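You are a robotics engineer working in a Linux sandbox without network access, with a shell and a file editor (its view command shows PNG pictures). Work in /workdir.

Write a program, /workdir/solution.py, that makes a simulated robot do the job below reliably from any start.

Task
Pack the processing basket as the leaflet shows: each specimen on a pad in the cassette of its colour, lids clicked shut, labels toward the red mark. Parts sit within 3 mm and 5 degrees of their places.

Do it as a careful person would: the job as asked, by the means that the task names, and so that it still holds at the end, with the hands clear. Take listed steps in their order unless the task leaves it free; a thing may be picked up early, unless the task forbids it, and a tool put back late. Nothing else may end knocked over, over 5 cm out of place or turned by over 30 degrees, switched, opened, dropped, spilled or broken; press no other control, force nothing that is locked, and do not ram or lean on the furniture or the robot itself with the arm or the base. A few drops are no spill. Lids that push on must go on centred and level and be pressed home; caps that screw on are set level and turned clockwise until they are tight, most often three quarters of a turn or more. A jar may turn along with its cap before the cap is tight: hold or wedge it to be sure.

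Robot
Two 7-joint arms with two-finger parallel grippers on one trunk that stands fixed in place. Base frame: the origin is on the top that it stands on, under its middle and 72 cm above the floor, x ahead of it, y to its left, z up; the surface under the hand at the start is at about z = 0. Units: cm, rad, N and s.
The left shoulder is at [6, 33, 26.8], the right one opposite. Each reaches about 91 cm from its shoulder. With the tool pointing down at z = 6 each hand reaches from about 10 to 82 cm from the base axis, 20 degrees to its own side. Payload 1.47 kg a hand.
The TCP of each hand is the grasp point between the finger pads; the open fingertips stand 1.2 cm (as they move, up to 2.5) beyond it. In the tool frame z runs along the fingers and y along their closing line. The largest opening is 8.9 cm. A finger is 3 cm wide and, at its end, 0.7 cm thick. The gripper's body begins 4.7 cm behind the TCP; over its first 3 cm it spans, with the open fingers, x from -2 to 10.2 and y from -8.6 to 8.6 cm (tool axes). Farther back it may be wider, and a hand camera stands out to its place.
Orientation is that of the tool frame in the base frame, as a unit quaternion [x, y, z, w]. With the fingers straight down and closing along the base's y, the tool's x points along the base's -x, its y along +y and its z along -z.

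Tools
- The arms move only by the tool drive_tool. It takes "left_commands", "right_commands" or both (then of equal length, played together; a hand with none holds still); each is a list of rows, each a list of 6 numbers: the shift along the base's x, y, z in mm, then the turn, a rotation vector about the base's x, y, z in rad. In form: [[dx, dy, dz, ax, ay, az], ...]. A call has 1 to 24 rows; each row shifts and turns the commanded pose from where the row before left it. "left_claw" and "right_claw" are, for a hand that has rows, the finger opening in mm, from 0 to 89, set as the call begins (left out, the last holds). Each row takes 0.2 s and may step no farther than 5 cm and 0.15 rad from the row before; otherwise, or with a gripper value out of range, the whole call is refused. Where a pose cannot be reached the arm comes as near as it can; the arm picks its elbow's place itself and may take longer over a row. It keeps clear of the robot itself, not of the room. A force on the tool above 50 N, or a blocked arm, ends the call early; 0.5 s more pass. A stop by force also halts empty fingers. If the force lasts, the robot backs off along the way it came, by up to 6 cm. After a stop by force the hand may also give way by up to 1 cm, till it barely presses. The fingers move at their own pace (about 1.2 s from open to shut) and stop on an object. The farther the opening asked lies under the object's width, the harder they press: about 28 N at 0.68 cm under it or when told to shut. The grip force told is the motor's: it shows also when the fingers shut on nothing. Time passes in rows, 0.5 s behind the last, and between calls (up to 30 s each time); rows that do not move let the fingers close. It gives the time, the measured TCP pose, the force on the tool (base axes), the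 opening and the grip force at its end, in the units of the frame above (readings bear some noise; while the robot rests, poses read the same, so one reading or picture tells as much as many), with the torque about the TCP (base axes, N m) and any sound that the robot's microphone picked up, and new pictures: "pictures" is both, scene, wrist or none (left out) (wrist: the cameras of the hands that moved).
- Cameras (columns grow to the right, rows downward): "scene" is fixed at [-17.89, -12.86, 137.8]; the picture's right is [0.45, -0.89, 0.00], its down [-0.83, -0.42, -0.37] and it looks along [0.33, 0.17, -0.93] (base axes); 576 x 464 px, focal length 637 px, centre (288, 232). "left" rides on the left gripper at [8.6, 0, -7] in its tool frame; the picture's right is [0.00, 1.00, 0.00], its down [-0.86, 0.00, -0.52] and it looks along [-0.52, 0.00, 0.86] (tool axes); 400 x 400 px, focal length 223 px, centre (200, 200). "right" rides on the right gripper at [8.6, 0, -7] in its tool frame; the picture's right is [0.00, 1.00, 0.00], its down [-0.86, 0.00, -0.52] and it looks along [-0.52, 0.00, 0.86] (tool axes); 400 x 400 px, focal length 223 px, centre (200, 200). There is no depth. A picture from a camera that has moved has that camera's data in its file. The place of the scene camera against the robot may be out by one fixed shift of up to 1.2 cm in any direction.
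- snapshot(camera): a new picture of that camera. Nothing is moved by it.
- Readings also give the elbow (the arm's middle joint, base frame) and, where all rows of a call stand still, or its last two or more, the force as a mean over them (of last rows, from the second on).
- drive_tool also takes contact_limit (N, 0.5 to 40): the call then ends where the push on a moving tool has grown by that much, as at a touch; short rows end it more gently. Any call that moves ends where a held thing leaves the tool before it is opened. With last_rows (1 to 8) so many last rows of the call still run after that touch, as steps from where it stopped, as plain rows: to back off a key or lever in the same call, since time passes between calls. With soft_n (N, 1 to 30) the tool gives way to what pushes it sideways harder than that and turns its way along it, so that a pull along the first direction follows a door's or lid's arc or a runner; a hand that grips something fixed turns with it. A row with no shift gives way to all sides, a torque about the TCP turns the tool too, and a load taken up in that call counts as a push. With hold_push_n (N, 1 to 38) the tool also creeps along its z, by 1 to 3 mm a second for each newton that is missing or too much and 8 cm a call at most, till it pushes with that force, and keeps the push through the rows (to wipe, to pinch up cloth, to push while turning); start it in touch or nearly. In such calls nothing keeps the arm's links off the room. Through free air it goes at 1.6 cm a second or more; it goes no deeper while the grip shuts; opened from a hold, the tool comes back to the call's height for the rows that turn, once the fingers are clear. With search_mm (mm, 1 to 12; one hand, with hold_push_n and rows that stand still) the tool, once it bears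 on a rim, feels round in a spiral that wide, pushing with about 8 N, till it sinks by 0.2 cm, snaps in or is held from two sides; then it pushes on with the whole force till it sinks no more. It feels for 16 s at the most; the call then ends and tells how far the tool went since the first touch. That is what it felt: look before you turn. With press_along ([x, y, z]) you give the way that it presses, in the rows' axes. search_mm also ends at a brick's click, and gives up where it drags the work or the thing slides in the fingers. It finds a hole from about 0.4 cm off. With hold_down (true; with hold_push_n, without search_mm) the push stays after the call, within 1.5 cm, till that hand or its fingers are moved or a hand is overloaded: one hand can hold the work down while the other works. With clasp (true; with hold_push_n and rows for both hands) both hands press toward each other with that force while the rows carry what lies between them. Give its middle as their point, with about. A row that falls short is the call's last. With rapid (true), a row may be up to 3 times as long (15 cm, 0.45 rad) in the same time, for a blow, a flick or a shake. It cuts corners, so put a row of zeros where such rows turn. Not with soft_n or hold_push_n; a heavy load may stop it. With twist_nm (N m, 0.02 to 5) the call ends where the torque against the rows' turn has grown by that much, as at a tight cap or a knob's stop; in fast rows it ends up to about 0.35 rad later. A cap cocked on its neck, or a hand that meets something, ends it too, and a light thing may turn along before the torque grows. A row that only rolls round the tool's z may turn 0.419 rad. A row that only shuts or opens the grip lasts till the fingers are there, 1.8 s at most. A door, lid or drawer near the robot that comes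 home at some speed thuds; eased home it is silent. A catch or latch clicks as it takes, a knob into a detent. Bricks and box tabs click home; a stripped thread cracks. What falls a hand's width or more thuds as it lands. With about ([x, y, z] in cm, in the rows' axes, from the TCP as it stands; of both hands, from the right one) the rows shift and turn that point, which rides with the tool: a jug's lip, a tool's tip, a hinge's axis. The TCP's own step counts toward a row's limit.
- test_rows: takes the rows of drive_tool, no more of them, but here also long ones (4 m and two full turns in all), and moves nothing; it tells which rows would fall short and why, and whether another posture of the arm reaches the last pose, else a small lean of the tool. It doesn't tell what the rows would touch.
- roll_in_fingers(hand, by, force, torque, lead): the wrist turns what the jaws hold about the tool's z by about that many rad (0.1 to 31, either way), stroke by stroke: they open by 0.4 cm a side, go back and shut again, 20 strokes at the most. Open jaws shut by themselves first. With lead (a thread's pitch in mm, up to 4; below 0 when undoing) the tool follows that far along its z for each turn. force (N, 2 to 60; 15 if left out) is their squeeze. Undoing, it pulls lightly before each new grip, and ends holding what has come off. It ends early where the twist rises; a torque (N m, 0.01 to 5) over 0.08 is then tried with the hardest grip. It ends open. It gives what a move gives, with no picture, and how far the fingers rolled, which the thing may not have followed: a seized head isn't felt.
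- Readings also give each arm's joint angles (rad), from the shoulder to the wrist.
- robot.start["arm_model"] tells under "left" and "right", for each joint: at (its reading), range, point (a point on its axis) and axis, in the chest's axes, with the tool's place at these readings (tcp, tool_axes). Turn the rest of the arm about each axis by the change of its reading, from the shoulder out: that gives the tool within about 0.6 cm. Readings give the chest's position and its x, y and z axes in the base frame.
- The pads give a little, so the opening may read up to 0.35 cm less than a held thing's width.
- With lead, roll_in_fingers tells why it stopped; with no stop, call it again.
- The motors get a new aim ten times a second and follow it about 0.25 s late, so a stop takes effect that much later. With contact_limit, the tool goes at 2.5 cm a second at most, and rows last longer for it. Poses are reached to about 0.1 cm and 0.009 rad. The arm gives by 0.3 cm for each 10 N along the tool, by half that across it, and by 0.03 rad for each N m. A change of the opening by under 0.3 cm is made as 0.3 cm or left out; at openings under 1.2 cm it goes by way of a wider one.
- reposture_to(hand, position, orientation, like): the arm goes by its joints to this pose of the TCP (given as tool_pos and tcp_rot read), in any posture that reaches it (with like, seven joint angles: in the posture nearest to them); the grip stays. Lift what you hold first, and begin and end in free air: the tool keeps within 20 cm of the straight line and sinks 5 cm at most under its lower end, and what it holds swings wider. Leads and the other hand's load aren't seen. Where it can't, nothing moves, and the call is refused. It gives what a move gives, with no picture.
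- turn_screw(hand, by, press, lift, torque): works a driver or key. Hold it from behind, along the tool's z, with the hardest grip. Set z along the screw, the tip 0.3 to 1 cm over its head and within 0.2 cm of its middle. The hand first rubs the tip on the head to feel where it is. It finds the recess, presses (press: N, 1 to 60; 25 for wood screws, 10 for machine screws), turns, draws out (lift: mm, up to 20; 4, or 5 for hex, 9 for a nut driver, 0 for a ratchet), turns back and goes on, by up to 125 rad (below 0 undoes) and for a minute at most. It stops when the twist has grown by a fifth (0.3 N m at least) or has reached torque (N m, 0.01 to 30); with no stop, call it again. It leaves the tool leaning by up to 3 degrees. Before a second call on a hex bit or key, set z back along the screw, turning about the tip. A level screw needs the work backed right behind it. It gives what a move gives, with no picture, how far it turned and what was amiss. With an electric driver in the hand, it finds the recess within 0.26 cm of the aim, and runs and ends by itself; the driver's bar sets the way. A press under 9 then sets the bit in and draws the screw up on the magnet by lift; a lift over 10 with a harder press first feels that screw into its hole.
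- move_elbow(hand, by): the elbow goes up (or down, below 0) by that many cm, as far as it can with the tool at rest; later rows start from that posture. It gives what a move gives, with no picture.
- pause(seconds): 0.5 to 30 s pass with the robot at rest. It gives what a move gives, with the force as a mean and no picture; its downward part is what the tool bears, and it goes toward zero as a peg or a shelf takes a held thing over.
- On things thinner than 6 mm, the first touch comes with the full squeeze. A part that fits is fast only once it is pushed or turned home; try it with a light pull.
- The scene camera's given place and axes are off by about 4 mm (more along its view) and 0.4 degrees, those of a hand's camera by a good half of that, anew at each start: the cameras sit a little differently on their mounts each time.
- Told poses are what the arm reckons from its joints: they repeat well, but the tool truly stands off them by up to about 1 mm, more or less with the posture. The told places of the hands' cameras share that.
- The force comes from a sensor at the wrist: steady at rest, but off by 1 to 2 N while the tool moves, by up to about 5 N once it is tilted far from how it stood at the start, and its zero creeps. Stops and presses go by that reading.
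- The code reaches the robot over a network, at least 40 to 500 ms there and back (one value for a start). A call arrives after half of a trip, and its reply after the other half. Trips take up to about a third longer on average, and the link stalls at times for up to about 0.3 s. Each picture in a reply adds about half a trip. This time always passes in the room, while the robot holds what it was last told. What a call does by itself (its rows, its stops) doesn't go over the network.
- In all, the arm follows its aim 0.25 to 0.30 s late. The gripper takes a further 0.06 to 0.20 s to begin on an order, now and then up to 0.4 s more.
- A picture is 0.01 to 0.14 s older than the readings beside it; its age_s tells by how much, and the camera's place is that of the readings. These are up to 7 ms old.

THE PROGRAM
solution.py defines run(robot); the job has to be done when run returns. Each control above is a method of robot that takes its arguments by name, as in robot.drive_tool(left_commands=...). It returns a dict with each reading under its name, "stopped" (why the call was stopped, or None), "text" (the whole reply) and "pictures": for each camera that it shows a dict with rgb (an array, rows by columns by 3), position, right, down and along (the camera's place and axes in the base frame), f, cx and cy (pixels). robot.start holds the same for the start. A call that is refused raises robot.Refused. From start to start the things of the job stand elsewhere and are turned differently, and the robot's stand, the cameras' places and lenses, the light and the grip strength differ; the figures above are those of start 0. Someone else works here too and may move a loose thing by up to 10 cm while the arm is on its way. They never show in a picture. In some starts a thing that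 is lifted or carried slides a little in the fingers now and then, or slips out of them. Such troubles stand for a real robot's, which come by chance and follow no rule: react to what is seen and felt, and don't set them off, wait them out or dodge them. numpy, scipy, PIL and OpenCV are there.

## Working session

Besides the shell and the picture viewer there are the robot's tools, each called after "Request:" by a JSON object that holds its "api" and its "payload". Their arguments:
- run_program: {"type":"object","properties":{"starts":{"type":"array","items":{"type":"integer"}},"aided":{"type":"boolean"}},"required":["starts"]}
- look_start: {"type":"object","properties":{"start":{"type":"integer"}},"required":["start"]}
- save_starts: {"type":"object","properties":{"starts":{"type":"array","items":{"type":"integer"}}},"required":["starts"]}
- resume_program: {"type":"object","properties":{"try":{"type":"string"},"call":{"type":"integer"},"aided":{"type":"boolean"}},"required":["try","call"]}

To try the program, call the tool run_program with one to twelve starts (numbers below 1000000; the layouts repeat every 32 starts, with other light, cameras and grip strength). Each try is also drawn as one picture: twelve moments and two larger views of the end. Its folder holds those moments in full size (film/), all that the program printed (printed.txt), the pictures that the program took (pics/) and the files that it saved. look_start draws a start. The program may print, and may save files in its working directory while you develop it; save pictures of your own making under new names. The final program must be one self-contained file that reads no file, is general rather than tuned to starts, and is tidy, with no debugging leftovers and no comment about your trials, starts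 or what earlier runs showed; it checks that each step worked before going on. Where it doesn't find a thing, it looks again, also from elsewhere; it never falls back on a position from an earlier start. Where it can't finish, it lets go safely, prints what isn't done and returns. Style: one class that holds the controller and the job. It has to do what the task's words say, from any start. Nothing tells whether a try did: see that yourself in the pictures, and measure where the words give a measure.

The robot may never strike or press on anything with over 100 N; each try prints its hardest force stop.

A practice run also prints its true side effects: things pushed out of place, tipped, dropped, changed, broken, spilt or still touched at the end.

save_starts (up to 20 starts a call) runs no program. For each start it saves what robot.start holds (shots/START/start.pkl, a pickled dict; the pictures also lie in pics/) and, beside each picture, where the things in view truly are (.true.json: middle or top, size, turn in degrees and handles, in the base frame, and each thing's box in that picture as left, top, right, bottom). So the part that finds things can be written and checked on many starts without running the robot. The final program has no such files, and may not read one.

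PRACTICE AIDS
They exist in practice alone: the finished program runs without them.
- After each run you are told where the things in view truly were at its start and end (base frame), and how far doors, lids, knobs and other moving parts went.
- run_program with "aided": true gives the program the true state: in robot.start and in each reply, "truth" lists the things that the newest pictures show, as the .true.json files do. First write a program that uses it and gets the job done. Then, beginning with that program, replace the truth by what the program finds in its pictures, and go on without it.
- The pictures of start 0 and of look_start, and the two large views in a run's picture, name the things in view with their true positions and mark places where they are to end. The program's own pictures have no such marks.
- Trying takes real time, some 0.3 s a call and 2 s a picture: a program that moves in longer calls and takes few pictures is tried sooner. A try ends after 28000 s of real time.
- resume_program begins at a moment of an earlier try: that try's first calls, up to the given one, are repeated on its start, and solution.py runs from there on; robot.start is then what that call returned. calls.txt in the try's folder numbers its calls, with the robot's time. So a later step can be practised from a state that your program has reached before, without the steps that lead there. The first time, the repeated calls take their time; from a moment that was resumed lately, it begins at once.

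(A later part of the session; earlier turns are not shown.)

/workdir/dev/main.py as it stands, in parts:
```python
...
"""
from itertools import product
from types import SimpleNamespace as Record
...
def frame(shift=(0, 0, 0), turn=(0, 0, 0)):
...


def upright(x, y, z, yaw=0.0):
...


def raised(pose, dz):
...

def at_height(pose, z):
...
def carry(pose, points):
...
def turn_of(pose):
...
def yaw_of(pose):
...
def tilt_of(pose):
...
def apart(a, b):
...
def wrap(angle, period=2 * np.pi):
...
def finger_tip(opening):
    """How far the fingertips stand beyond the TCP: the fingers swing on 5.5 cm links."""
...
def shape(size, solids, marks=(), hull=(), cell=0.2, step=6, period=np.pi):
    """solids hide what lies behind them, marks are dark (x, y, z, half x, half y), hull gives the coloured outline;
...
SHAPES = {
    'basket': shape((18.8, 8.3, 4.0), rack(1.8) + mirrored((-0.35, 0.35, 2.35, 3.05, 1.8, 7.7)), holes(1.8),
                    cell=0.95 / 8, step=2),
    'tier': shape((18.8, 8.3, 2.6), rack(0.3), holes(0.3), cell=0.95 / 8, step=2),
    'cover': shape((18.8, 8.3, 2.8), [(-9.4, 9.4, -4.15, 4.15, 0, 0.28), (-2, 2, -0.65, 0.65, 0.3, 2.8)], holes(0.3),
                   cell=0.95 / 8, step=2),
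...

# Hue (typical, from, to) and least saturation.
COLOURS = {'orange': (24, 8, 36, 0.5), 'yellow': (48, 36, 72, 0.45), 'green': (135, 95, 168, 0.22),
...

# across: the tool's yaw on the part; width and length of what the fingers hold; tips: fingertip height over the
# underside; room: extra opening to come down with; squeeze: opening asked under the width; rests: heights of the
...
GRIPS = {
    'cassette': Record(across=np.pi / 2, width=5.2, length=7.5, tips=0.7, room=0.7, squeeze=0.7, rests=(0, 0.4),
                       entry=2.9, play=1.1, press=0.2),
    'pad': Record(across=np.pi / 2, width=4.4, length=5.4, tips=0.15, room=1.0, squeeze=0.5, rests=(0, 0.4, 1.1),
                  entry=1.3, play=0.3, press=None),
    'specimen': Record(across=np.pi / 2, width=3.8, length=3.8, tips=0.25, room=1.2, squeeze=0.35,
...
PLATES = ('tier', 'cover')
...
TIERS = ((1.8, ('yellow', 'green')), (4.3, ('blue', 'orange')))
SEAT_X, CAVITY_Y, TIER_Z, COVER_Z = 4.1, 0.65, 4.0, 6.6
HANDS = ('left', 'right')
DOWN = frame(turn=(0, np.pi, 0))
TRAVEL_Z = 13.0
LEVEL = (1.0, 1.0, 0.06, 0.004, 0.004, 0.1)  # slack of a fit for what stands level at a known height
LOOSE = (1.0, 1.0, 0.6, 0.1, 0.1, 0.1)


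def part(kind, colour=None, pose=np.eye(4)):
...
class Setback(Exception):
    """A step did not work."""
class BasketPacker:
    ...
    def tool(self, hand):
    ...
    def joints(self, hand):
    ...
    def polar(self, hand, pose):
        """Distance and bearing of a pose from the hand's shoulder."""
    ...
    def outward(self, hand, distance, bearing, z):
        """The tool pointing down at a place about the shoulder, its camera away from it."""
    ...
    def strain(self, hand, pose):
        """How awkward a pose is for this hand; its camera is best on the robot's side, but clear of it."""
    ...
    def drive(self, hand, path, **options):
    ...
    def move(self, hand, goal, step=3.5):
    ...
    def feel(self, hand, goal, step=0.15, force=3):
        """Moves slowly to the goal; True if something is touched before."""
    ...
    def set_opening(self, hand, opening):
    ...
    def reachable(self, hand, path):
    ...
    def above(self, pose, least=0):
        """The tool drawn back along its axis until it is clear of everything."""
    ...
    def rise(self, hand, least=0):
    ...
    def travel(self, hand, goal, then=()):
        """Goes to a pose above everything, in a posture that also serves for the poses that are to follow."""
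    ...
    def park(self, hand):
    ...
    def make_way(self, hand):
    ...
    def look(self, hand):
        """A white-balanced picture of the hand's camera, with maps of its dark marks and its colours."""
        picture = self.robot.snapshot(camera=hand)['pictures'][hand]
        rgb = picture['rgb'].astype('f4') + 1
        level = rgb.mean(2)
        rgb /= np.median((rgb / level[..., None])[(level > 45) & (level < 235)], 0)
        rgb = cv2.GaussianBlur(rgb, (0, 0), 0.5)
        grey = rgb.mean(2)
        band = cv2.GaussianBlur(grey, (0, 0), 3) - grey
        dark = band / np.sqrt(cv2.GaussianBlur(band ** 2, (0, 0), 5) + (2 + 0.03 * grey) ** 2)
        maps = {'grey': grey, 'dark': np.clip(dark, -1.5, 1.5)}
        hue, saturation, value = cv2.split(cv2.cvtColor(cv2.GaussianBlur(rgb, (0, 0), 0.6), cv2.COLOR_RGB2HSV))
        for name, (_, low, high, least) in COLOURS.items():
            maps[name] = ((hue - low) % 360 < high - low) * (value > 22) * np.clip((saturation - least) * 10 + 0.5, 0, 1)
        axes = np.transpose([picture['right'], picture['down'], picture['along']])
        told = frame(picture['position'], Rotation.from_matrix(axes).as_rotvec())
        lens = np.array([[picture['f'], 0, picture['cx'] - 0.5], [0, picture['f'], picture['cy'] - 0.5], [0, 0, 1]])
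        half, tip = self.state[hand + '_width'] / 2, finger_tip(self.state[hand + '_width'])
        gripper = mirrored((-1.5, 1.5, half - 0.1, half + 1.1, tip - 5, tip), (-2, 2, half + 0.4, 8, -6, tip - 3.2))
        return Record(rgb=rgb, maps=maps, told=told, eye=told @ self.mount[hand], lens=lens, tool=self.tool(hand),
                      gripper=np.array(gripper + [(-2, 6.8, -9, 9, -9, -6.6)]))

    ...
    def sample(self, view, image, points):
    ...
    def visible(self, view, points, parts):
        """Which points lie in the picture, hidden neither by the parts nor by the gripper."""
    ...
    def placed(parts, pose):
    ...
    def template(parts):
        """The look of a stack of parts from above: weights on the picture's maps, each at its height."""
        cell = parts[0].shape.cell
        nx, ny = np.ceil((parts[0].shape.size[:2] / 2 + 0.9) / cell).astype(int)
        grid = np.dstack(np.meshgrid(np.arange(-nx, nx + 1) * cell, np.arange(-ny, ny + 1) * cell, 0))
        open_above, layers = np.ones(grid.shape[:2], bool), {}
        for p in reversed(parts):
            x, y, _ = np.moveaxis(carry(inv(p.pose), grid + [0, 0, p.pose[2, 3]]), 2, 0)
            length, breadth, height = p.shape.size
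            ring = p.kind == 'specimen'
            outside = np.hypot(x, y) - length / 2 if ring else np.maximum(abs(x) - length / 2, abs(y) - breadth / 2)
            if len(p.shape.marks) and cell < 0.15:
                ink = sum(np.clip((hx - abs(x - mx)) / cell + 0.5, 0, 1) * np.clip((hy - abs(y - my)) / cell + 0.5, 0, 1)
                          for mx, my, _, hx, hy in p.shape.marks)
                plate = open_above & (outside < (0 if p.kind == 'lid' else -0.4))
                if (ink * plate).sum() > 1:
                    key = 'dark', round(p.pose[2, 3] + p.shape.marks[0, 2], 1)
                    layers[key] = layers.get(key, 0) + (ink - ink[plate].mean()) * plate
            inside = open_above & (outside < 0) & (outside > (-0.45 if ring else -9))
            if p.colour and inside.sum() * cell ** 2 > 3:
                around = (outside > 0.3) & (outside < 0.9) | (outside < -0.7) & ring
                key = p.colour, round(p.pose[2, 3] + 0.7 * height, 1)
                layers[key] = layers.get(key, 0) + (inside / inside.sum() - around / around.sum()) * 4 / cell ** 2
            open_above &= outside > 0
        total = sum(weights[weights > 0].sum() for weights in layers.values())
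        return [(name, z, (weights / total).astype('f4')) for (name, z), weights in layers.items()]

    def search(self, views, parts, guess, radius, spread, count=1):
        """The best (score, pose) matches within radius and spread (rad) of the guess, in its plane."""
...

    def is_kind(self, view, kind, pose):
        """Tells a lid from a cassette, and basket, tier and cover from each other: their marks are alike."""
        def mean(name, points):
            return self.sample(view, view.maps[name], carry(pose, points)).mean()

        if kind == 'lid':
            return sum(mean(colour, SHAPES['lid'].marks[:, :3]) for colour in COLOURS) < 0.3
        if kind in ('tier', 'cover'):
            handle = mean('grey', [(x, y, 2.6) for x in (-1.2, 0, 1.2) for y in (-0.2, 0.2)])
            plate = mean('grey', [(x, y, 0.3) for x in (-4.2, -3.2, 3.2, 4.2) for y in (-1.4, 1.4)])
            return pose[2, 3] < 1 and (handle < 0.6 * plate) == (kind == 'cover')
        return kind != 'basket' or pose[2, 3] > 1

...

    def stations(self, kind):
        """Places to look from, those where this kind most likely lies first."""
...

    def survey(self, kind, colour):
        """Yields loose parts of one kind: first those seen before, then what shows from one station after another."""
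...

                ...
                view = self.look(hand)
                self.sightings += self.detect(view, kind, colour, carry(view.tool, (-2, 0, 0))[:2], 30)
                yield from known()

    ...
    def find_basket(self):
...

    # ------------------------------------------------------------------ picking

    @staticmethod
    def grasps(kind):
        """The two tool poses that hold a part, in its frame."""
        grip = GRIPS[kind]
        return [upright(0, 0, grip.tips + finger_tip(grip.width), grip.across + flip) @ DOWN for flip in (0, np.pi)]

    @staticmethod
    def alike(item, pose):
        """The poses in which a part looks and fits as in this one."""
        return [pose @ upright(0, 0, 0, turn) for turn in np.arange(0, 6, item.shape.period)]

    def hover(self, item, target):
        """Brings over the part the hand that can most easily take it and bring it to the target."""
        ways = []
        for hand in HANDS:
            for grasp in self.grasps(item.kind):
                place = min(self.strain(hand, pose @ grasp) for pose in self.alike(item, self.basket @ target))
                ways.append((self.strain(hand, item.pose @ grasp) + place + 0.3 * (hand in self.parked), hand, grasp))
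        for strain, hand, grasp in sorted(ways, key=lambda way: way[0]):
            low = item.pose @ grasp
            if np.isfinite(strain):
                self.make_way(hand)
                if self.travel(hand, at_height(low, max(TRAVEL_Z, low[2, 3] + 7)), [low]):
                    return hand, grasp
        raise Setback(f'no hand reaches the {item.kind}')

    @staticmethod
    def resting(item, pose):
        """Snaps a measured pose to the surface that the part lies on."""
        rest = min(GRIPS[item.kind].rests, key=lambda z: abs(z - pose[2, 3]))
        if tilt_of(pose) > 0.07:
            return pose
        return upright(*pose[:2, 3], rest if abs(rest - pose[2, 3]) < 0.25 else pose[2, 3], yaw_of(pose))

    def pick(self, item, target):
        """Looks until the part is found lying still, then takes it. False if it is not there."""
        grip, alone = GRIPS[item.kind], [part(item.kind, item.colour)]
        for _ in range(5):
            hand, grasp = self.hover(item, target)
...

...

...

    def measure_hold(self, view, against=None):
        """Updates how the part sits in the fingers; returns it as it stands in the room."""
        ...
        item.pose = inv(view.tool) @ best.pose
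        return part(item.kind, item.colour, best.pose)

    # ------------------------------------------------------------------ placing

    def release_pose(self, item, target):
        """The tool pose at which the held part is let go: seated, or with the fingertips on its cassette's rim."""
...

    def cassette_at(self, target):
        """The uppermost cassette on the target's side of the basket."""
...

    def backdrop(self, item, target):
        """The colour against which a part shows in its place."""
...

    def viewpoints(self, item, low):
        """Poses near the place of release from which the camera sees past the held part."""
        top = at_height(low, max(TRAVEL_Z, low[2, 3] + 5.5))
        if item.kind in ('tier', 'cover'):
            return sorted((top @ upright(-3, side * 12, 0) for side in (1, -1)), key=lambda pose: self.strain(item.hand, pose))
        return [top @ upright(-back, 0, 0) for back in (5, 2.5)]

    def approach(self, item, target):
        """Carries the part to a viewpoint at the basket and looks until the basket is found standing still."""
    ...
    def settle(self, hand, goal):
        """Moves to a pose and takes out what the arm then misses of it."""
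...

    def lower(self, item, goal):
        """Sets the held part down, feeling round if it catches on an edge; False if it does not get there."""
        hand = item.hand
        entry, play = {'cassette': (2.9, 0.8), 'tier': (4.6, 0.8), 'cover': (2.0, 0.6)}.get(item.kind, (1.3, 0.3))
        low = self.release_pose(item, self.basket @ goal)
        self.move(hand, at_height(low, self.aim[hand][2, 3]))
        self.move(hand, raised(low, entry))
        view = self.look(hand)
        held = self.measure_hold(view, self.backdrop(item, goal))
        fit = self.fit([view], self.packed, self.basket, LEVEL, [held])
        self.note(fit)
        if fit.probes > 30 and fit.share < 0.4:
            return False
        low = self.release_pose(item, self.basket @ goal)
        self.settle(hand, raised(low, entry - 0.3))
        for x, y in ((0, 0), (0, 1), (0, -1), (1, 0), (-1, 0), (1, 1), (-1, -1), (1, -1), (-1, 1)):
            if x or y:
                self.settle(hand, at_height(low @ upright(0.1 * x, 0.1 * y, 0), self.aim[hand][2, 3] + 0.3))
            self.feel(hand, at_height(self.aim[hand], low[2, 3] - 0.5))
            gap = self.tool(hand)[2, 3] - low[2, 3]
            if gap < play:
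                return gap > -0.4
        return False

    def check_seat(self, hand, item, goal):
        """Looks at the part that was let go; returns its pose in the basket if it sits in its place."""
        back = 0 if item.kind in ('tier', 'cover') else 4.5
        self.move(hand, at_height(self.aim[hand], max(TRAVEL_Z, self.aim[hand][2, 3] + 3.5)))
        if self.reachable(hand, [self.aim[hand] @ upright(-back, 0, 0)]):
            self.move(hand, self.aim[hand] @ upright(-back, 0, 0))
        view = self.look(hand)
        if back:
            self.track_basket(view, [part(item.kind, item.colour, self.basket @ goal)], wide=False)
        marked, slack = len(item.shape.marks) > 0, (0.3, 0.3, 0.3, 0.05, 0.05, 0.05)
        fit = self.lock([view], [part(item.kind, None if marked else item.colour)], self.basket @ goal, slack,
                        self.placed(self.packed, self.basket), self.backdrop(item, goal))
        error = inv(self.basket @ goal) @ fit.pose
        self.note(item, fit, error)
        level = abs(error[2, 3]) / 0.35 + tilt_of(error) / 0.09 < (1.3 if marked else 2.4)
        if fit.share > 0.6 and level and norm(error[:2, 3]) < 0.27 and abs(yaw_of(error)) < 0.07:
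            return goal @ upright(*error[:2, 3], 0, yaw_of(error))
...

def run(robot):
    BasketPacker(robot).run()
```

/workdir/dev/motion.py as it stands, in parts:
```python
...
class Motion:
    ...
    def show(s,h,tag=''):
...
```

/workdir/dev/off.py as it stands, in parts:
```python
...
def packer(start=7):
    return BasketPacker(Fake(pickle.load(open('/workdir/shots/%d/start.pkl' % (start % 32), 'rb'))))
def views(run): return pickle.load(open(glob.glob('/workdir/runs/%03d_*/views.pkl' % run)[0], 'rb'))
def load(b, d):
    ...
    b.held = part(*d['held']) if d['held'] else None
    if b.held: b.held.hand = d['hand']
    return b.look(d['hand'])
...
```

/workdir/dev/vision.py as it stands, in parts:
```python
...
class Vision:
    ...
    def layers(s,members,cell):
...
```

View /tmp/a.png

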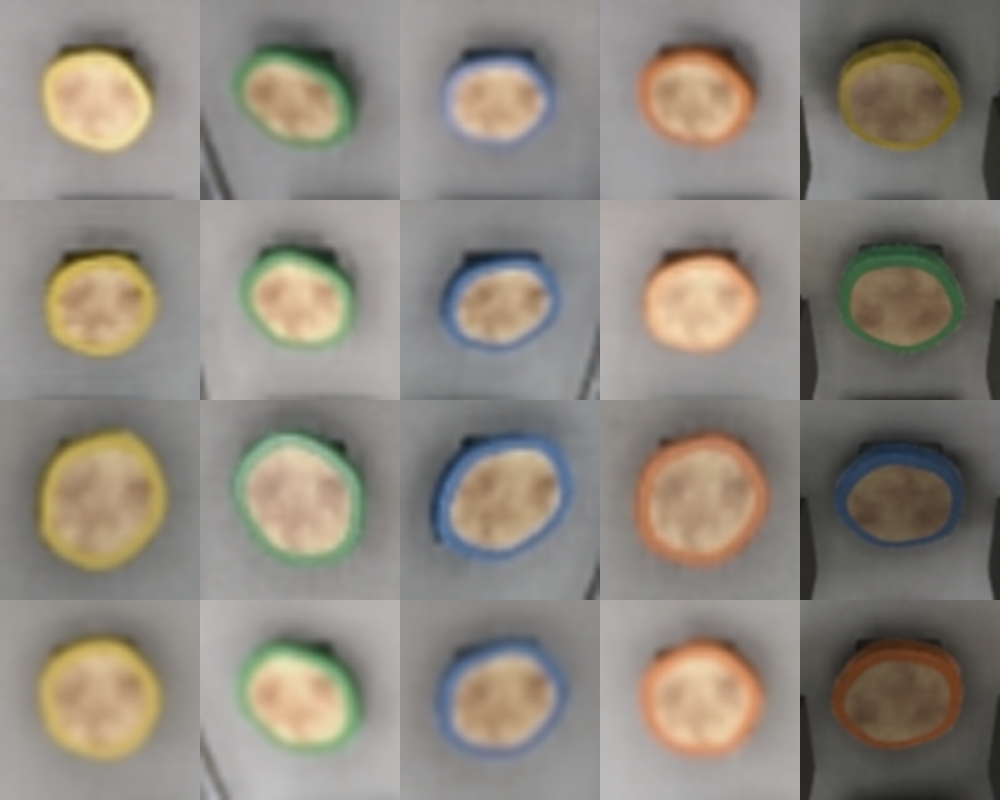

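```bash
cd /workdir; cat > dev/ed.py <<'EOF'
import re
PATH = '/workdir/dev/main.py'
class Ed:
    def __init__(e): e.s = open(PATH).read()
    def sub(e, old, new, many=False):
        assert e.s.count(old) >= 1, old
        assert many or e.s.count(old) == 1, ('many', old)
        e.s = e.s.replace(old, new)
    def method(e, name, new):
        m = re.search(r'(    @staticmethod\n)?    def %s\(.*?(?=\n(    @staticmethod\n    def |    def |    # -----|\ndef ))' % name, e.s, re.S)
        assert m, name
        e.s = e.s[:m.start()] + new.strip('\n') + ('\n' if new.strip() else '') + e.s[m.end() + (0 if new.strip() else 1):]
    def save(e): open(PATH, 'w').write(e.s)
EOF
cd dev; python3 - <<'EOF'
from ed import *
e = Ed(); sub, method = e.sub, e.method
sub(e.s[e.s.index("# Hue (typical"):e.s.index("# across: the tool's yaw")], '''# Hue (typical, from, to) and saturation (from, to).
COLOURS = {'orange': (24, 8, 36, 0.5, 2), 'yellow': (48, 36, 72, 0.45, 2), 'green': (135, 95, 168, 0.22, 2),
           'teal': (191, 170, 203, 0.3, 2), 'blue': (214, 203, 240, 0.28, 2), 'red': (358, 335, 372, 0.4, 2),
           'tan': (28, 8, 50, 0.17, 0.56)}

''')
sub('''        for name, (_, low, high, least) in COLOURS.items():
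            maps[name] = ((hue - low) % 360 < high - low) * (value > 22) * np.clip((saturation - least) * 10 + 0.5, 0, 1)
''', '''        for name, (_, low, high, least, most) in COLOURS.items():
            vivid = np.clip(np.minimum(saturation - least, most - saturation) * 10 + 0.5, 0, 1)
            maps[name] = ((hue - low) % 360 < high - low) * (value > 22) * vivid
''')
sub(e.s[e.s.index("            inside = open_above & (outside < 0) &"):e.s.index("            open_above &= outside > 0")], '''            around = (outside > 0.3) & (outside < 0.9)
            for colour, low, high in ((p.colour, -0.45, 0), ('tan', -9, -0.5)) if ring else ((p.colour, -9, 0),):
                inside = open_above & (low < outside) & (outside < high)
                if colour and inside.sum() * cell ** 2 > 3:
                    key = colour, round(p.pose[2, 3] + 0.7 * height, 1)
                    layers[key] = layers.get(key, 0) + (inside / inside.sum() - around / around.sum()) * 4 / cell ** 2
''')
a, b = e.s.index("    def is_kind("), e.s.index("    def stations(")
e.s = e.s[:a] + '''    def looks_right(self, view, item, pose):
        """Tells apart the things whose marks or outlines are alike."""
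        def mean(image, points):
            return self.sample(view, image, carry(pose, points)).mean()

        if item.kind == 'specimen':
            rim = item.shape.hull[1::2] * (0.92, 0.92, 1)
            rgb = np.float32([[[mean(channel, rim) for channel in cv2.split(view.rgb)]]])
            hue = cv2.cvtColor(rgb, cv2.COLOR_RGB2HSV)[0, 0, 0]
            inks = [colour for _, colours in TIERS for colour in colours]
            ink = min(inks, key=lambda colour: abs(wrap(hue - COLOURS[colour][0], 360)))
            return ink == item.colour and mean(view.maps['tan'], rim * (0.5, 0.5, 1)) > 0.4
        if item.kind == 'lid':
            return sum(mean(view.maps[colour], item.shape.marks[:, :3]) for colour in COLOURS) < 0.4
        if item.kind in PLATES:
            handle = mean(view.maps['grey'], [(x, y, 2.6) for x in (-1.2, 0, 1.2) for y in (-0.2, 0.2)])
            plate = mean(view.maps['grey'], [(x, y, 0.3) for x in (-4.2, -3.2, 3.2, 4.2) for y in (-1.4, 1.4)])
            return (handle < 0.6 * plate) == (item.kind == 'cover')
        return True

    def in_basket(self, pose):
        return self.basket is not None and (abs(carry(inv(self.basket), pose[:3, 3])[:2]) < (9, 4)).all()

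    def is_packed(self, item, pose):
        """Whether a pose is just that of a like part in the basket, or of the basket's own floor."""
        alike = PLATES + ('basket',) if item.kind in PLATES else (item.kind,)
        return any(p.kind in alike and p.colour == item.colour and apart(p.pose, pose) < 2.5
                   and abs(p.pose[2, 3] + 1.5 * (p.kind == 'basket') - pose[2, 3]) < 1.1
                   for p in self.placed(self.packed, self.basket))

    def detect(self, view, item, centre, radius):
        """Poses of parts like this one that lie flat within radius of a point on the table, the surest first."""
        if item.kind in PLATES + ('basket',):
            matches = self.search([view], [part('tier')], upright(*centre, 0.9), radius, np.pi / 2, 3)
            fits = [self.lock([view], [part('tier')], pose, LOOSE[:3] + (0.03, 0.03, 0.1))
                    for score, pose in matches if score > 0.3]
            poses = [fit.pose for fit in fits if fit.share > 0.6 and fit.count > 40]
            if item.kind == 'basket':
                return [raised(pose, -1.5) for pose in poses if pose[2, 3] > 1]
        else:
            guess = upright(*centre, GRIPS[item.kind].rests[-1], self.tray_yaw)
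            matches = self.search([view], [part(item.kind, item.colour)], guess, radius, np.pi / 2, 5)
            poses = [pose for score, pose in matches if score > (0.6 if item.kind in ('cassette', 'pad') else 0.42)]
        return [pose for pose in poses if self.looks_right(view, item, pose) and not self.in_basket(pose)]

''' + e.s[b:]
sub('''                self.sightings += self.detect(view, kind, colour, carry(view.tool, (-2, 0, 0))[:2], 30)
''', '''                poses = self.detect(view, part(kind, colour), carry(view.tool, (-2, 0, 0))[:2], 30)
                self.sightings += [part(kind, colour, pose) for pose in poses]
''')
method('inspect', '''
    def confirm(self, views, item, pose, slack=LOOSE):
        """The fit of a loose part near a pose, or None if the views do not bear it out."""
        turns = (0, np.pi) if item.kind == 'cassette' else (0,)
        fit = max((self.lock(views, [part(item.kind, item.colour)], pose @ upright(0, 0, 0, turn), slack,
                             self.placed(self.packed, self.basket)) for turn in turns), key=lambda fit: fit.count)
        sound = fit.share > 0.75 and fit.count > 18 and -0.4 < fit.pose[2, 3] < 9
        return fit if sound and self.looks_right(views[0], item, fit.pose) and not self.is_packed(item, fit.pose) else None

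    def inspect(self, view, item):
        """The pose of a loose part in a close view: as it was last seen, or else lying flat nearby; or None."""
        def candidates():
            yield self.search([view], [part(item.kind, item.colour)], item.pose, 2, 0.15)[0][1]
            yield from sorted(self.detect(view, item, item.pose[:2, 3], 13), key=lambda pose: apart(pose, item.pose))

        return next((fit.pose for pose in candidates() if (fit := self.confirm([view], item, pose))), None)

    def examine(self, hand, item):
        """Looks from two sides for a part that may lie at any height and slant; returns its pose or None."""
        views, yaw = [], yaw_of(self.aim[hand])
        for side in (4, -4, 9, -9):
            if len(views) < 2 and self.travel(hand, upright(*item.pose[:2, 3], 16, yaw) @ DOWN @ upright(-2, side, 0)):
                views.append(self.look(hand))
        self.track_basket(views[0], wide=False) if views and apart(item.pose, self.basket) < 15 else None
        alone, half = [part(item.kind, item.colour)], item.shape.size[:2].min() / 2
        for slant, ways in ((0, 1), (0.27, 6), (0.55, 12), (0.85, 16))[:4 * bool(views)]:
            planes = [frame((*item.pose[:2, 3], z), slant * np.array([np.cos(a), np.sin(a), 0]))
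                      @ upright(0, 0, 0, self.tray_yaw)
                      for z in np.arange(0.2 + half * np.sin(slant), 8, 0.8) for a in np.arange(ways) * 2 * np.pi / ways]
            matches = [self.search(views, alone, plane, 10, np.pi / 2)[0] for plane in planes]
            fits = [self.confirm(views, item, pose, ASKEW) for score, pose in sorted(matches, key=lambda m: -m[0])[:8]
                    if score > 0.25]
            if any(fits):
                return max(filter(None, fits), key=lambda fit: fit.count).pose
        return None
''')
sub("LOOSE = (1.0, 1.0, 0.6, 0.1, 0.1, 0.1)\n", "LOOSE = (1.0, 1.0, 0.6, 0.1, 0.1, 0.1)\nASKEW = (1.0, 1.0, 1.0, 0.3, 0.3, 0.3)\n")

a, b = e.s.index("    # ------------------------------------------------------------------ picking"), e.s.index("    def measure_hold(")
e.s = e.s[:a] + '''    # ------------------------------------------------------------------ picking

    @staticmethod
    def grasps(kind):
        """Ways to hold a part: the tool's pose in its frame, the width held, where the fingers go, and a cost.
        Only those without a cost, upright and in the middle, are good to pack with."""
        grip = GRIPS[kind]
        for crosswise, flip, side, lean in product((0, 1), (1, -1), (0, 1, -1), (0, -0.2, 0.2, -0.35, 0.4, 0.6, 0.8)):
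            width, length = (grip.length, grip.width) if crosswise else (grip.width, grip.length)
            tips = 0.15 if crosswise and kind == 'cassette' else grip.tips
            shift = flip * side * min(1.7, length / 2 - 1)
            pose = (upright(0, 0, tips, grip.across + (crosswise + flip - 1) * np.pi / 2) @ DOWN
                    @ frame((shift, 0, 0), (0, lean, 0)) @ upright(np.clip(5 * lean, -1.5, 1.5), 0, -finger_tip(min(width, 9))))
            if width < 8.5:
                cost = 1.5 * crosswise + abs(side) + 3 * abs(lean)
                yield Record(pose=pose, width=width, spot=(crosswise, side), cost=cost and cost + 3)

    @staticmethod
    def alike(item, pose):
        """The poses in which a part looks and fits as in this one."""
        return [pose @ upright(0, 0, 0, turn) for turn in np.arange(0, 6, item.shape.period)]

    def hover(self, item, target, failed):
        """Brings over the part the hand that can most easily take it, shunning the spots where it failed."""
        def cost(hand, grasp):
            total = self.strain(hand, item.pose @ grasp.pose) + grasp.cost + 3 * failed.count(grasp.spot)
            places = self.alike(item, self.basket @ target) if total < np.inf else []
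            onward = min([self.strain(hand, pose @ self.proper_grasp(item.kind, grasp)) for pose in places] + [5])
            return total + onward + 0.3 * (hand in self.parked)

        grasps = list(self.grasps(item.kind))
        for choice, limit in (([grasp for grasp in grasps if not grasp.cost], 6), (grasps, 40)):
            ways = sorted(((cost(*way), *way) for way in product(HANDS, choice)), key=lambda way: way[0])
            for total, hand, grasp in ways[:8]:
                low = item.pose @ grasp.pose
                if total < limit:
                    self.make_way(hand)
                    if self.travel(hand, self.above(low, 7), [low]):
                        return hand, grasp
        raise Setback(f'no hand reaches the {item.kind}')

    @staticmethod
    def resting(item, pose):
        """Snaps a measured pose to the surface that the part lies on."""
        rest = min(GRIPS[item.kind].rests, key=lambda z: abs(z - pose[2, 3]))
        if tilt_of(pose) > (0.2 if item.kind == 'specimen' else 0.07):
            return pose
        return upright(*pose[:2, 3], rest if abs(rest - pose[2, 3]) < 0.25 else pose[2, 3], yaw_of(pose))

    def pick(self, item, target):
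        """Looks until the part is found lying still, then takes it. False if it is not there."""
        grip, failed = GRIPS[item.kind], []
        for _ in range(10):
            hand, grasp = self.hover(item, target, failed)
            opening = min(8.9, grasp.width + grip.room)
            if abs(self.state[hand + '_width'] - opening) > 0.15:
                self.set_opening(hand, opening)
            hovering, high = self.aim[hand], self.look(hand)
            pose = self.inspect(high, item)
            if pose is None and (pose := self.examine(hand, item)) is None:
                return False
            before, item.pose = item.pose, self.resting(item, pose)
            if self.aim[hand] is hovering and apart(before, pose) < 2 and norm(turn_of(inv(before) @ item.pose)) < 0.3:
                if self.close_on(hand, item, grasp, high):
                    return True
                failed.append(grasp.spot)
        return False

    def close_on(self, hand, item, grasp, high):
        """Comes down on a part, looking again from close by, then grips it and lifts it a little."""
        grip = GRIPS[item.kind]
        ready = raised(grasp.pose, item.shape.size[2] - grip.tips + 1.3)
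        self.move(hand, item.pose @ ready)
        fit = self.fit([high, self.look(hand)], [part(item.kind, item.colour)], item.pose, LOOSE,
                       self.placed(self.packed, self.basket))
        if fit.share < 0.7:
            return False
        item.pose = self.resting(item, fit.pose)
        low = item.pose @ grasp.pose
        self.move(hand, item.pose @ ready)
        if not self.feel(hand, low, 0.25) or self.tool(hand)[2, 3] < low[2, 3] + 0.3:
            self.set_opening(hand, grasp.width - grip.squeeze)
            if abs(self.state[hand + '_width'] - grasp.width) < 0.25:
                if item.kind == 'pad' and item.pose[2, 3] == grip.rests[-1]:
                    self.tray_yaw = wrap(yaw_of(item.pose) + np.pi / 2, np.pi) - np.pi / 2
                item.hand, item.grasp, item.pose = hand, grasp, inv(self.tool(hand)) @ item.pose
                item.pose[1, 3] = 0
                self.held = item
                self.move(hand, raised(self.aim[hand], 2), step=0.7)
                return True
            self.set_opening(hand, grasp.width + grip.room)
        self.move(hand, item.pose @ ready)
        return False

    def check_hold(self, hand):
        item = self.held
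        if item and item.hand == hand and self.state[hand + '_width'] < item.grasp.width - GRIPS[item.kind].squeeze + 0.12:
            pose = self.tool(hand) @ item.pose
            self.held = None
            self.sightings.insert(0, part(item.kind, item.colour, upright(*pose[:2, 3], 0.4, yaw_of(pose))))
            raise Setback(f'the {item.kind} left the fingers')

    def let_go(self):
        item, self.held = self.held, None
        self.set_opening(item.hand, item.grasp.width + 0.7)
        self.move(item.hand, self.aim[item.hand] @ upright(0, 0, -2), step=0.7)

    def clear_spots(self, view, item):
        """Poses on the table with nothing but plain surface under and around the held part, the plainest first."""
        smooth = cv2.GaussianBlur(np.log(view.rgb + 10), (0, 0), 1)
        busy = cv2.morphologyEx(smooth, cv2.MORPH_GRADIENT, np.ones((3, 3))).max(2)
        half = item.shape.size[:2] / 2 + 2
        patch = np.array([(x, y, 0.2) for x, y in product(*(np.linspace(-h, h, int(6 * h)) for h in half))])
        held, spots = self.placed([item], view.tool), []
        for x, y, yaw in product(range(-20, 19, 2), range(-26, 27, 2), np.arange(4) * np.pi / 4):
            pose = upright(*carry(view.tool, (x, y, 0))[:2], 0, self.tray_yaw + yaw)
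            if pose[0, 3] > 15 and 22 < self.polar(item.hand, pose)[0] < 56 and apart(pose, self.basket) > 11 + half.max():
                spots.append((self.sample(view, busy, carry(pose, patch)).max(), pose))
        return (pose for score, pose in sorted(spots, key=lambda spot: spot[0])
                if score < 0.12 and self.visible(view, carry(pose, patch), held).all())

    def set_aside(self):
        """Puts the held part down on a clear spot, from where it can be taken anew."""
        item = self.held
        hand = item.hand
        for distance, bearing in product((36, 28), (0.6, 0, -0.6)):
            if not self.travel(hand, self.outward(hand, distance, bearing * (1 if hand == 'right' else -1), 28)):
                continue
            for spot in islice(self.clear_spots(self.look(hand), item), 4):
                spot = min((spot, spot @ upright(0, 0, 0, np.pi)), key=lambda pose: self.strain(hand, pose @ inv(item.pose)))
                low = spot @ inv(item.pose)
                if self.strain(hand, low) < 10 and self.travel(hand, self.above(low), [low]):
                    self.move(hand, raised(low, 4))
                    if self.feel(hand, raised(low, -1), 0.4):
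                        self.sightings.insert(0, part(item.kind, item.colour, at_height(spot, 0.2)))
                        return self.let_go()
        raise Setback(f'there is no clear spot for the {item.kind}')

''' + e.s[b:]
sub("from itertools import product", "from itertools import islice, product")
sub('''            places = self.alike(item, self.basket @ target) if total < np.inf else []
            onward = min([self.strain(hand, pose @ self.proper_grasp(item.kind, grasp)) for pose in places] + [5])
            return total + onward + 0.3 * (hand in self.parked)
''', '''            places = [] if grasp.cost or total == np.inf else self.alike(item, self.basket @ target)
            onward = min((self.strain(hand, pose @ grasp.pose) for pose in places), default=3)
            return total + min(onward, 6) + 0.3 * (hand in self.parked)
''')
sub("""        self.track_basket(views[0], wide=False) if views and apart(item.pose, self.basket) < 15 else None
""", "")
sub("    def measure_hold(", "    # ------------------------------------------------------------------ placing\n\n    def measure_hold(")
sub("""        return part(item.kind, item.colour, best.pose)

    # ------------------------------------------------------------------ placing
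""", """        slip = item.pose @ item.grasp.pose
        if tilt_of(slip) > 0.16 or norm(slip[:2, 3]) > 1:
            raise Setback(f'the {item.kind} has slid too far in the fingers')
        return part(item.kind, item.colour, best.pose)
""")
sub("""        top = at_height(low, max(TRAVEL_Z, low[2, 3] + 5.5))
        if item.kind in ('tier', 'cover'):
""", """        top = at_height(low, max(self.above(low)[2, 3], low[2, 3] + 5.5))
        if item.kind in PLATES:
""")
a, b = e.s.index("    def lower("), e.s.index("def run(robot)")
e.s = e.s[:a] + '''    def lower(self, item, goal):
        """Sets the held part down, feeling round if it catches on an edge; False if it does not get there."""
        hand, grip = item.hand, GRIPS[item.kind]
        low = self.release_pose(item, self.basket @ goal)
        self.move(hand, at_height(low, self.aim[hand][2, 3]))
        self.move(hand, raised(low, grip.entry))
        view = self.look(hand)
        held = self.measure_hold(view, self.backdrop(item, goal))
        fit = self.fit([view], self.packed, self.basket, LEVEL, [held])
        self.note(fit)
        if fit.probes > 30 and fit.share < 0.4:
            return False
        low = self.release_pose(item, self.basket @ goal)
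        self.settle(hand, raised(low, grip.entry - 0.3))
        for x, y in ((0, 0), (0, 1), (0, -1), (1, 0), (-1, 0), (1, 1), (-1, -1), (1, -1), (-1, 1)):
            if x or y:
                self.settle(hand, at_height(low @ upright(0.1 * x, 0.1 * y, 0), self.aim[hand][2, 3] + 0.3))
            self.feel(hand, at_height(self.aim[hand], low[2, 3] - 0.5))
            gap = self.tool(hand)[2, 3] - low[2, 3]
            if gap < grip.play:
                if grip.press and gap > 0.2:
                    self.drive(hand, [self.aim[hand]] * int(6 + 5 * gap), hold_push_n=10)
                return gap > -0.4
        return False

    def place(self, item, target):
        """Brings the held part to its place and lets go; returns the place in the basket's frame."""
        for _ in range(2):
            goal = self.approach(item, target)
            if self.lower(item, goal):
                self.let_go()
                return goal
        raise Setback(f'the {item.kind} did not go into its place')

    def seat_error(self, hand, item, goal):
        """Looks at the part that was let go; returns its pose relative to its place, or None if it does not show."""
        back = 0 if item.kind in PLATES else 4.5
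        self.rise(hand, 3.5)
        if self.reachable(hand, [self.aim[hand] @ upright(-back, 0, 0)]):
            self.move(hand, self.aim[hand] @ upright(-back, 0, 0))
        view = self.look(hand)
        if back:
            self.track_basket(view, [part(item.kind, item.colour, self.basket @ goal)], wide=False)
        marked = len(item.shape.marks) > 0
        slack = (0.3, 0.3, 0.3, 0.05, 0.05, 0.05) if marked else (0.3, 0.3, 0.05, 0.01, 0.01, 0.05)
        fit = self.lock([view], [part(item.kind, None if marked else item.colour)], self.basket @ goal, slack,
                        self.placed(self.packed, self.basket), self.backdrop(item, goal))
        self.note(item, fit, inv(self.basket @ goal) @ fit.pose)
        return inv(self.basket @ goal) @ fit.pose if fit.share > 0.6 else None

    def press(self, hand, item, goal):
        """Presses on the part's middle with shut fingers, harder each time; True if it clicks."""
        self.set_opening(hand, 0)
        face = self.basket @ goal @ upright(0, 0, GRIPS[item.kind].press + finger_tip(0))
        face = min((face @ upright(0, 0, 0, turn) @ DOWN for turn in (np.pi / 2, -np.pi / 2)),
                   key=lambda pose: norm(turn_of(inv(self.aim[hand]) @ pose)))
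        self.move(hand, at_height(face, self.aim[hand][2, 3]))
        self.move(hand, raised(face, 0.5 + GRIPS[item.kind].play))
        self.feel(hand, raised(face, -0.5))
        for force in (14, 26, 38):
            if not self.state['heard']:
                self.drive(hand, [self.aim[hand]] * 6, hold_push_n=force)
        clicked = bool(self.state['heard'])
        self.move(hand, raised(face, 2))
        return clicked

    def check_seat(self, hand, item, goal):
        """Makes sure that the part sits in its place, pressing it home if need be; returns its pose in the basket."""
        for _ in range(2):
            error = self.seat_error(hand, item, goal)
            if error is None or norm(error[:2, 3]) > 0.33 or abs(yaw_of(error)) > 0.07:
                break
            pose = goal @ upright(*error[:2, 3], 0, yaw_of(error))
            level = abs(error[2, 3]) / 0.35 + tilt_of(error) / 0.09 < 1.3
            if level and (item.kind != 'lid' or self.press(hand, item, pose)):
                return pose
            if not level and GRIPS[item.kind].press and item.kind != 'lid':
                self.press(hand, item, pose)
        self.sightings.insert(0, part(item.kind, item.colour, self.basket @ goal @ (frame() if error is None else error)))
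        raise Setback(f'the {item.kind} does not sit in its place')

    def note(self, *_):
        pass

    def install(self, kind, colour, target):
        """Fetches a part and puts it at the target, a pose in the basket's frame."""
        problem = Setback(f'the {kind} could not be gripped well')
        for _ in range(8):
            try:
                if self.held:
                    self.set_aside()
                if not any(self.pick(item, target) for item in self.survey(kind, colour)):
                    problem = Setback(f'no {kind} was found that could be taken')
                    break
                item = self.held
                if not item.grasp.cost:
                    goal = self.place(item, target)
                    self.packed.append(part(kind, colour, self.check_seat(item.hand, item, goal)))
                    return
            except Setback as setback:
                problem = setback
                self.note(setback)
        raise problem

    # ------------------------------------------------------------------ the job

    @staticmethod
    def steps():
        """The leaflet's steps: kind, colour and place in the basket's frame."""
        for (floor, colours), (plate, height) in zip(TIERS, (('tier', TIER_Z), ('cover', COVER_Z))):
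            for kind, y, z in (('cassette', 0, 0), ('pad', CAVITY_Y, 0.27), ('specimen', CAVITY_Y, 0.67), ('lid', CAVITY_Y, 1.4)):
                for colour, x in zip(colours, (-SEAT_X, SEAT_X)):
                    yield kind, {'pad': 'teal', 'lid': None}.get(kind, colour), upright(x, y, floor + z)
            yield plate, None, upright(0, 0, height)

    def run(self):
        todo = list(self.steps())
        try:
            self.find_basket()
            while todo:
                kind, colour, target = todo[0]
                if kind in ('pad', 'specimen', 'lid'):
                    target = self.cassette_at(target).pose @ upright(0, target[1, 3], target[2, 3] - self.cassette_at(target).pose[2, 3])
                self.install(kind, colour, target)
                todo.pop(0)
            print('The basket is packed.')
        except Setback as setback:
            print(f'Stopped: {setback}. Not packed:', ', '.join(f'{colour or ""} {kind}'.strip() for kind, colour, _ in todo))
        self.withdraw()

    def withdraw(self):
        """Puts down what is still held and takes both hands out of the way."""
        with suppress(Setback):
            if self.held:
                self.set_aside()
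        for hand in sorted(HANDS, key=lambda hand: hand in self.parked):
            with suppress(Setback):
                self.park(hand)


''' + e.s[b:]
sub("from itertools import", "from contextlib import suppress\nfrom itertools import")
e.save()
EOF
cat > debug.py <<'EOF'


# ======== development harness ========
import pickle, time, traceback
np.set_printoptions(precision=2, suppress=True, linewidth=200)
LOG = open('log.txt', 'w')
def log(*a): print(*a, file=LOG, flush=True)
def loud(*a): log(*a); print(*a)
def fmt(T): return '[%.2f %.2f %.2f y%.1f t%.1f]' % (*T[:3, 3], np.degrees(yaw_of(T)), np.degrees(tilt_of(T)))
NAMES = {'basket': 'processing', 'tier': 'upper tier', 'cover': 'basket cover', 'cassette': 'large cassette', 'lid': 'cassette lid', 'pad': 'biopsy', 'specimen': 'inked'}
class Spy:
    def __init__(s, robot): s.r = robot; s.Refused = robot.Refused; s.start = robot.start; s.n = 0; s.truth = None; s.pic = None; s.refused = 0
    def __getattr__(s, name):
        f = getattr(s.r, name)
        def call(**kw):
            try: r = f(**kw)
            except s.Refused as e:
                s.refused += 1; log('  #%d REFUSED' % s.n, name, str(e)[:60], kw.get('hand'), np.round(kw.get('position', 0), 1), np.round(kw.get('like', 0), 1), 'from', np.round(s.owner.joints(kw['hand']), 1) if 'hand' in kw else ''); raise
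            s.n += 1
            if name == 'snapshot': s.truth = r.get('truth'); s.pic = r['pictures'][kw['camera']]
            elif name == 'test_rows':
                if 'every row' not in r['text']: log('  #%d test' % s.n, r['text'][:150].replace('\n', ' '))
            else:
                h = kw.get('hand') or ('left' if 'left_commands' in kw else 'right')
                if r['stopped'] or r.get('heard') or 'short' in r['text'] or h + '_claw' in kw or 'hold_push_n' in kw:
                    log('  #%d' % s.n, name[:5], h, 't', r['t'], r[h + '_tool_pos'], 'F', r[h + '_force'], 'w', r[h + '_width'], r[h + '_finger_force'], 'q', np.round(r[h + '_joint angles'], 1), r.get('heard') or '', (r['stopped'] or '').replace('the force on the tool changed by as much as was asked', 'TOUCH').split('; the commanded')[0][:140], r['text'][:200] if 'short' in r['text'] else '')
            return r
        return call
class Debug(BasketPacker):
    def __init__(s, robot):
        super().__init__(Spy(robot)); s.robot.owner = s; s.views = []; s.t0 = time.time(); s.lastfit = ''; s.seats = []; s.step = ''
    def true(s, kind, pose):
        c = [t for t in s.robot.truth or [] if NAMES[kind] in t['name']]
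        if not c: return ''
        t = min(c, key=lambda t: norm(np.array(t['centre']) - carry(pose, (0, 0, SHAPES[kind].size[2] / 2))))
        d = carry(pose, (0, 0, SHAPES[kind].size[2] / 2 if kind != 'basket' else 3.85)) - t['centre']
        return 'err %s yaw %.1f tilt %s' % (d, np.degrees(wrap(yaw_of(pose) - np.radians(t['yaw']), SHAPES[kind].period)), t['tilt'])
    def true_seat(s, kind, target):
        T = s.robot.truth or []
        c = [t for t in T if NAMES[kind] in t['name']]; b = [t for t in T if NAMES['basket'] in t['name']]
        if not c or not b: return None
        B = upright(*b[0]['centre'][:2], 0, np.radians(b[0]['yaw']))
        if abs(wrap(yaw_of(B) - yaw_of(s.basket))) > 1: return 'BASKET FLIPPED'
        G = B @ upright(np.sign(target[0, 3]) * SEAT_X * (kind not in PLATES), CAVITY_Y * (kind in ('pad', 'specimen', 'lid')), target[2, 3] + SHAPES[kind].size[2] / 2)
        t = min(c, key=lambda t: norm(t['centre'] - G[:3, 3]))
        return np.r_[carry(inv(G), t['centre']), np.degrees(wrap(np.radians(t['yaw']) - yaw_of(G), SHAPES[kind].period)), t['tilt']]
    def look(s, hand):
        v = super().look(hand); v.n = len(s.views)
        s.views.append(dict(hand=hand, pic=s.robot.pic, truth=s.robot.truth, state={k: x for k, x in s.state.items() if k.startswith(hand)}, mount=s.mount.get(hand), call=s.robot.n, basket=s.basket, tray_yaw=s.tray_yaw,
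                            packed=[(p.kind, p.colour, p.pose) for p in s.packed], held=s.held and (s.held.kind, s.held.colour, s.held.pose)))
        return v
    def detect(s, view, item, centre, radius):
        r = super().detect(view, item, centre, radius); log('  v%d detect' % view.n, item.kind, item.colour, radius, [fmt(p) for p in r]); return r
    def inspect(s, view, item):
        r = super().inspect(view, item); log('  v%d inspect' % view.n, r is not None and fmt(r), r is not None and s.true(item.kind, r), s.lastfit); return r
    def examine(s, hand, item):
        t = time.time(); r = super().examine(hand, item); loud('  v%d examine' % len(s.views), s.step, fmt(item.pose), '->', r is not None and fmt(r), r is not None and s.true(item.kind, r), '%ds' % (time.time() - t)); return r
    def hover(s, item, *a):
        h, g = super().hover(item, *a); (loud if g.cost else log)('  hover #%d' % s.robot.n, s.step, h, g.spot, 'cost %.1f' % g.cost, fmt(s.aim[h]), np.round(s.joints(h), 1)); return h, g
    def close_on(s, *a):
        r = super().close_on(*a)
        if not r: loud('  close_on failed #%d' % s.robot.n, s.step, s.lastfit)
        return r
    def set_aside(s):
        super().set_aside(); loud('  set aside #%d' % s.robot.n, s.step, fmt(s.sightings[0].pose))
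    def fit(s, views, *a, **k):
        r = super().fit(views, *a, **k); s.lastfit = '(%d/%d)' % (r.count, r.probes)
        if len(views) > 1 and a[2] is LOOSE: log('  v%d both' % views[1].n, fmt(r.pose), s.true(a[0][0].kind, r.pose), s.lastfit)
        return r
    def lock(s, *a, **k):
        r = super().lock(*a, **k); s.lastfit = '(%d/%d)' % (r.count, r.probes); return r
    def track_basket(s, view, *a, **k):
        before = s.basket; r = super().track_basket(view, *a, **k); (loud if apart(before, s.basket) > 1.5 else log)('  v%d basket' % view.n, r, fmt(s.basket), s.true('basket', s.basket), s.lastfit); return r
    def solve_mount(s, hand, *a):
        r = super().solve_mount(hand, *a); log('  mount', hand, r, s.mount[hand][:3, 3], turn_of(s.mount[hand]) * 1000, fmt(s.basket), s.true('basket', s.basket)); return r
    def measure_hold(s, view, *a):
        r = super().measure_hold(view, *a); slip = s.held.pose @ s.held.grasp.pose
        (loud if tilt_of(slip) > 0.06 or norm(slip[:3, 3]) > 0.45 else log)('  v%d hold' % view.n, s.step, fmt(slip), s.true(r.kind, r.pose), s.lastfit); return r
    def lower(s, item, goal):
        n = s.robot.n; r = super().lower(item, goal); (log if r and s.robot.n - n < 9 else loud)('  lower', s.step, r, s.robot.n - n, (s.tool(item.hand) - s.release_pose(item, s.basket @ goal))[:3, 3]); return r
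    def press(s, hand, item, goal):
        r = super().press(hand, item, goal); (log if r and item.kind == 'lid' else loud)('  press #%d' % s.robot.n, s.step, r); return r
    def note(s, *a):
        if len(a) == 1 and isinstance(a[0], Exception): loud('SETBACK #%d v%d' % (s.robot.n, len(s.views)), s.step, a[0])
        elif len(a) == 1: log('  v%d entry basket' % (len(s.views) - 1), fmt(inv(s.basket) @ a[0].pose), s.true('basket', a[0].pose), s.lastfit)
        else: s.seat = a[2]; log('  v%d seat' % (len(s.views) - 1), fmt(a[2]), s.true(a[0].kind, a[1].pose), s.lastfit)
    def install(s, kind, colour, target):
        s.step = '%d:%s' % (len(s.packed), kind); log('== %s %s #%d t=%s real=%d' % (s.step, colour, s.robot.n, s.state['t'], time.time() - s.t0))
        super().install(kind, colour, target)
        e = s.true_seat(kind, target); log('  TRUE', s.step, e); s.seats.append((s.step, e))
def run(robot):
    d = Debug(robot)
    try: d.run()
    except Exception: loud(traceback.format_exc())
    E = [(k, e) for k, e in d.seats if e is not None]
    if E and not any(isinstance(e, str) for _, e in E):
        print('worst true:', [(k, e.round(2).tolist()) for k, e in sorted(E, key=lambda x: -max(norm(x[1][:3]) / 0.3, abs(x[1][3]) / 5, x[1][4] / 5))[:2]])
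    elif E: print(E[0])
    loud('calls', d.robot.n, 'refused', d.robot.refused, 'views', len(d.views), 'real', int(time.time() - d.t0))
    pickle.dump(d.views, open('views.pkl', 'wb'))
EOF
python3 - <<'EOF'
s=open('/workdir/dev/off.py').read()
s=s.replace("def views(run): return pickle.load(open(glob.glob('/workdir/runs/%03d_*/views.pkl' % run)[0], 'rb'))","def views(run): return pickle.load(open('/workdir/runs/%s/views.pkl' % run, 'rb'))")
s=s.replace("if b.held: b.held.hand = d['hand']","b.tray_yaw = d.get('tray_yaw', -np.pi / 2)\n    if b.held: b.held.hand = d['hand']; b.held.grasp = min((g for g in b.grasps(b.held.kind)), key=lambda g: norm((b.held.pose @ g.pose - np.eye(4))))")
open('/workdir/dev/off.py','w').write(s)
EOF
cat > t3.py <<'EOF'
from off import *
import glob
for f in sorted(glob.glob('/workdir/runs/012_*/views.pkl')):
    st = int(f.split('start')[1].split('/')[0]); b = packer(st); V = pickle.load(open(f, 'rb'))
    seen = set()
    for i, d in enumerate(V):
        p = d['state'][d['hand'] + '_tool_pos']
        if p[2] < 25 or d['hand'] != 'right' or not d['truth']: continue
        key = (round(p[0] / 3), round(p[1] / 3))
        if key in seen: continue
        seen.add(key)
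        v = load(b, d); T = [t['centre'] for t in d['truth'] if 'inked' in t['name']]
        out = []
        for col in ('yellow', 'green', 'blue', 'orange'):
            for pose in b.detect(v, part('specimen', col), carry(v.tool, (-2, 0, 0))[:2], 30):
                hit = any(norm(np.array(t[:2]) - pose[:2, 3]) < 1.5 for t in T)
                out.append('%s%s(%.0f,%.0f)' % ('*' if hit else '', col[0], *pose[:2, 3]))
        print(st, i, np.round(p[:2]), len(T), ' | '.join(out))
EOF
python3 t3.py
```

```text
0 25 [ 39. -27.] 4 *y(28,-20) | *y(28,-4) | *g(29,-4) | *b(28,-28) | *o(28,-12)
0 37 [ 28. -27.] 4 *y(28,-20) | *g(29,-4) | *b(28,-28) | *o(28,-12)
10 24 [ 39. -27.] 4 *y(29,-34) | *g(29,-18) | *b(29,-42) | *o(29,-26)
13 22 [ 39. -27.] 4 *y(35,-29) | *g(33,-13) | *b(36,-37) | *o(34,-21)
13 95 [ 28. -27.] 4 
22 4 [ 39. -27.] 4 *y(24,-44) | *g(27,-28) | *b(22,-52) | *o(25,-36)
4 33 [ 39. -27.] 4 *y(29,-37) | *y(29,-21) | *b(28,-45) | *o(29,-29)
4 34 [ 28. -27.] 4 *y(29,-37) | *g(29,-21) | *b(28,-45) | *o(29,-29)
4 36 [ 33. -45.] 4 *y(29,-37) | *g(29,-21) | *b(28,-45) | *o(29,-29)
4 39 [ 20. -15.] 3 *y(29,-37) | *g(29,-21) | *o(29,-29)
7 26 [ 39. -27.] 4 *y(29,-27) | *g(29,-11) | *b(29,-35) | *o(29,-19)
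7 59 [ 28. -27.] 4 *b(29,-35) | *o(29,-19)
7 67 [ 33. -45.] 4 *b(29,-35) | *o(29,-19)
7 73 [ 20. -15.] 4 *b(29,-35) | *o(29,-19)
```

```bash
cd /workdir/dev; cat > t4.py <<'EOF'
from off import *
import glob, collections
R = collections.defaultdict(list)
for f in sorted(glob.glob('/workdir/runs/01[012]_*/views.pkl')):
    st = int(f.split('start')[1].split('/')[0]); b = packer(st); V = pickle.load(open(f, 'rb'))
    names = {}
    for i, d in enumerate(V):
        p = d['state'][d['hand'] + '_tool_pos']
        if not d['truth'] or d['held']: continue
        T = [t for t in d['truth'] if 'inked' in t['name'] and t['centre'][2] < 1.5]
        if not T: continue
        v = load(b, d)
        for t in T:
            pose = upright(*t['centre'][:2], 0.9)
            rim = SHAPES['specimen'].hull[1::2]
            if not b.visible(v, carry(pose, rim), []).all(): continue
            dist = norm(v.eye[:3, 3] - t['centre'])
            if dist > 50: continue
            col = max(('yellow', 'green', 'blue', 'orange'), key=lambda c: b.sample(v, v.maps[c], carry(pose, rim * (0.93, .93, 1))).mean())
            if b.sample(v, v.maps[col], carry(pose, rim * (0.93, .93, 1))).mean() < 0.1: continue
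            pose = b.search([v], [part('specimen', col)], pose, 1, 0)[0][1]
            hs = []
            for k in (0.92, 1.0, 1.05):
                rgb = np.float32([[[b.sample(v, ch, carry(pose, rim * (k, k, 1))).mean() for ch in cv2.split(v.rgb)]]])
                hs.append(cv2.cvtColor(rgb, cv2.COLOR_RGB2HSV)[0, 0, 0])
            R[col, dist > 25].append(hs)
for k in sorted(R): a = np.array(R[k]); print(k, len(a), 'min', a.min(0).round(), 'max', a.max(0).round())
EOF
python3 t4.py
```

```text
('blue', np.False_) 39 min [211. 210. 209.] max [219. 220. 223.]
('blue', np.True_) 80 min [214. 214. 213.] max [221. 219. 220.]
('green', np.False_) 18 min [100. 104.  97.] max [143. 142. 151.]
('green', np.True_) 105 min [75. 82. 84.] max [132. 140. 142.]
('orange', np.False_) 48 min [19. 17. 13.] max [25. 24. 25.]
('orange', np.True_) 102 min [22. 20. 20.] max [27. 25. 25.]
('yellow', np.False_) 26 min [44. 45. 44.] max [49. 49. 50.]
('yellow', np.True_) 50 min [43. 44. 43.] max [48. 49. 49.]
```

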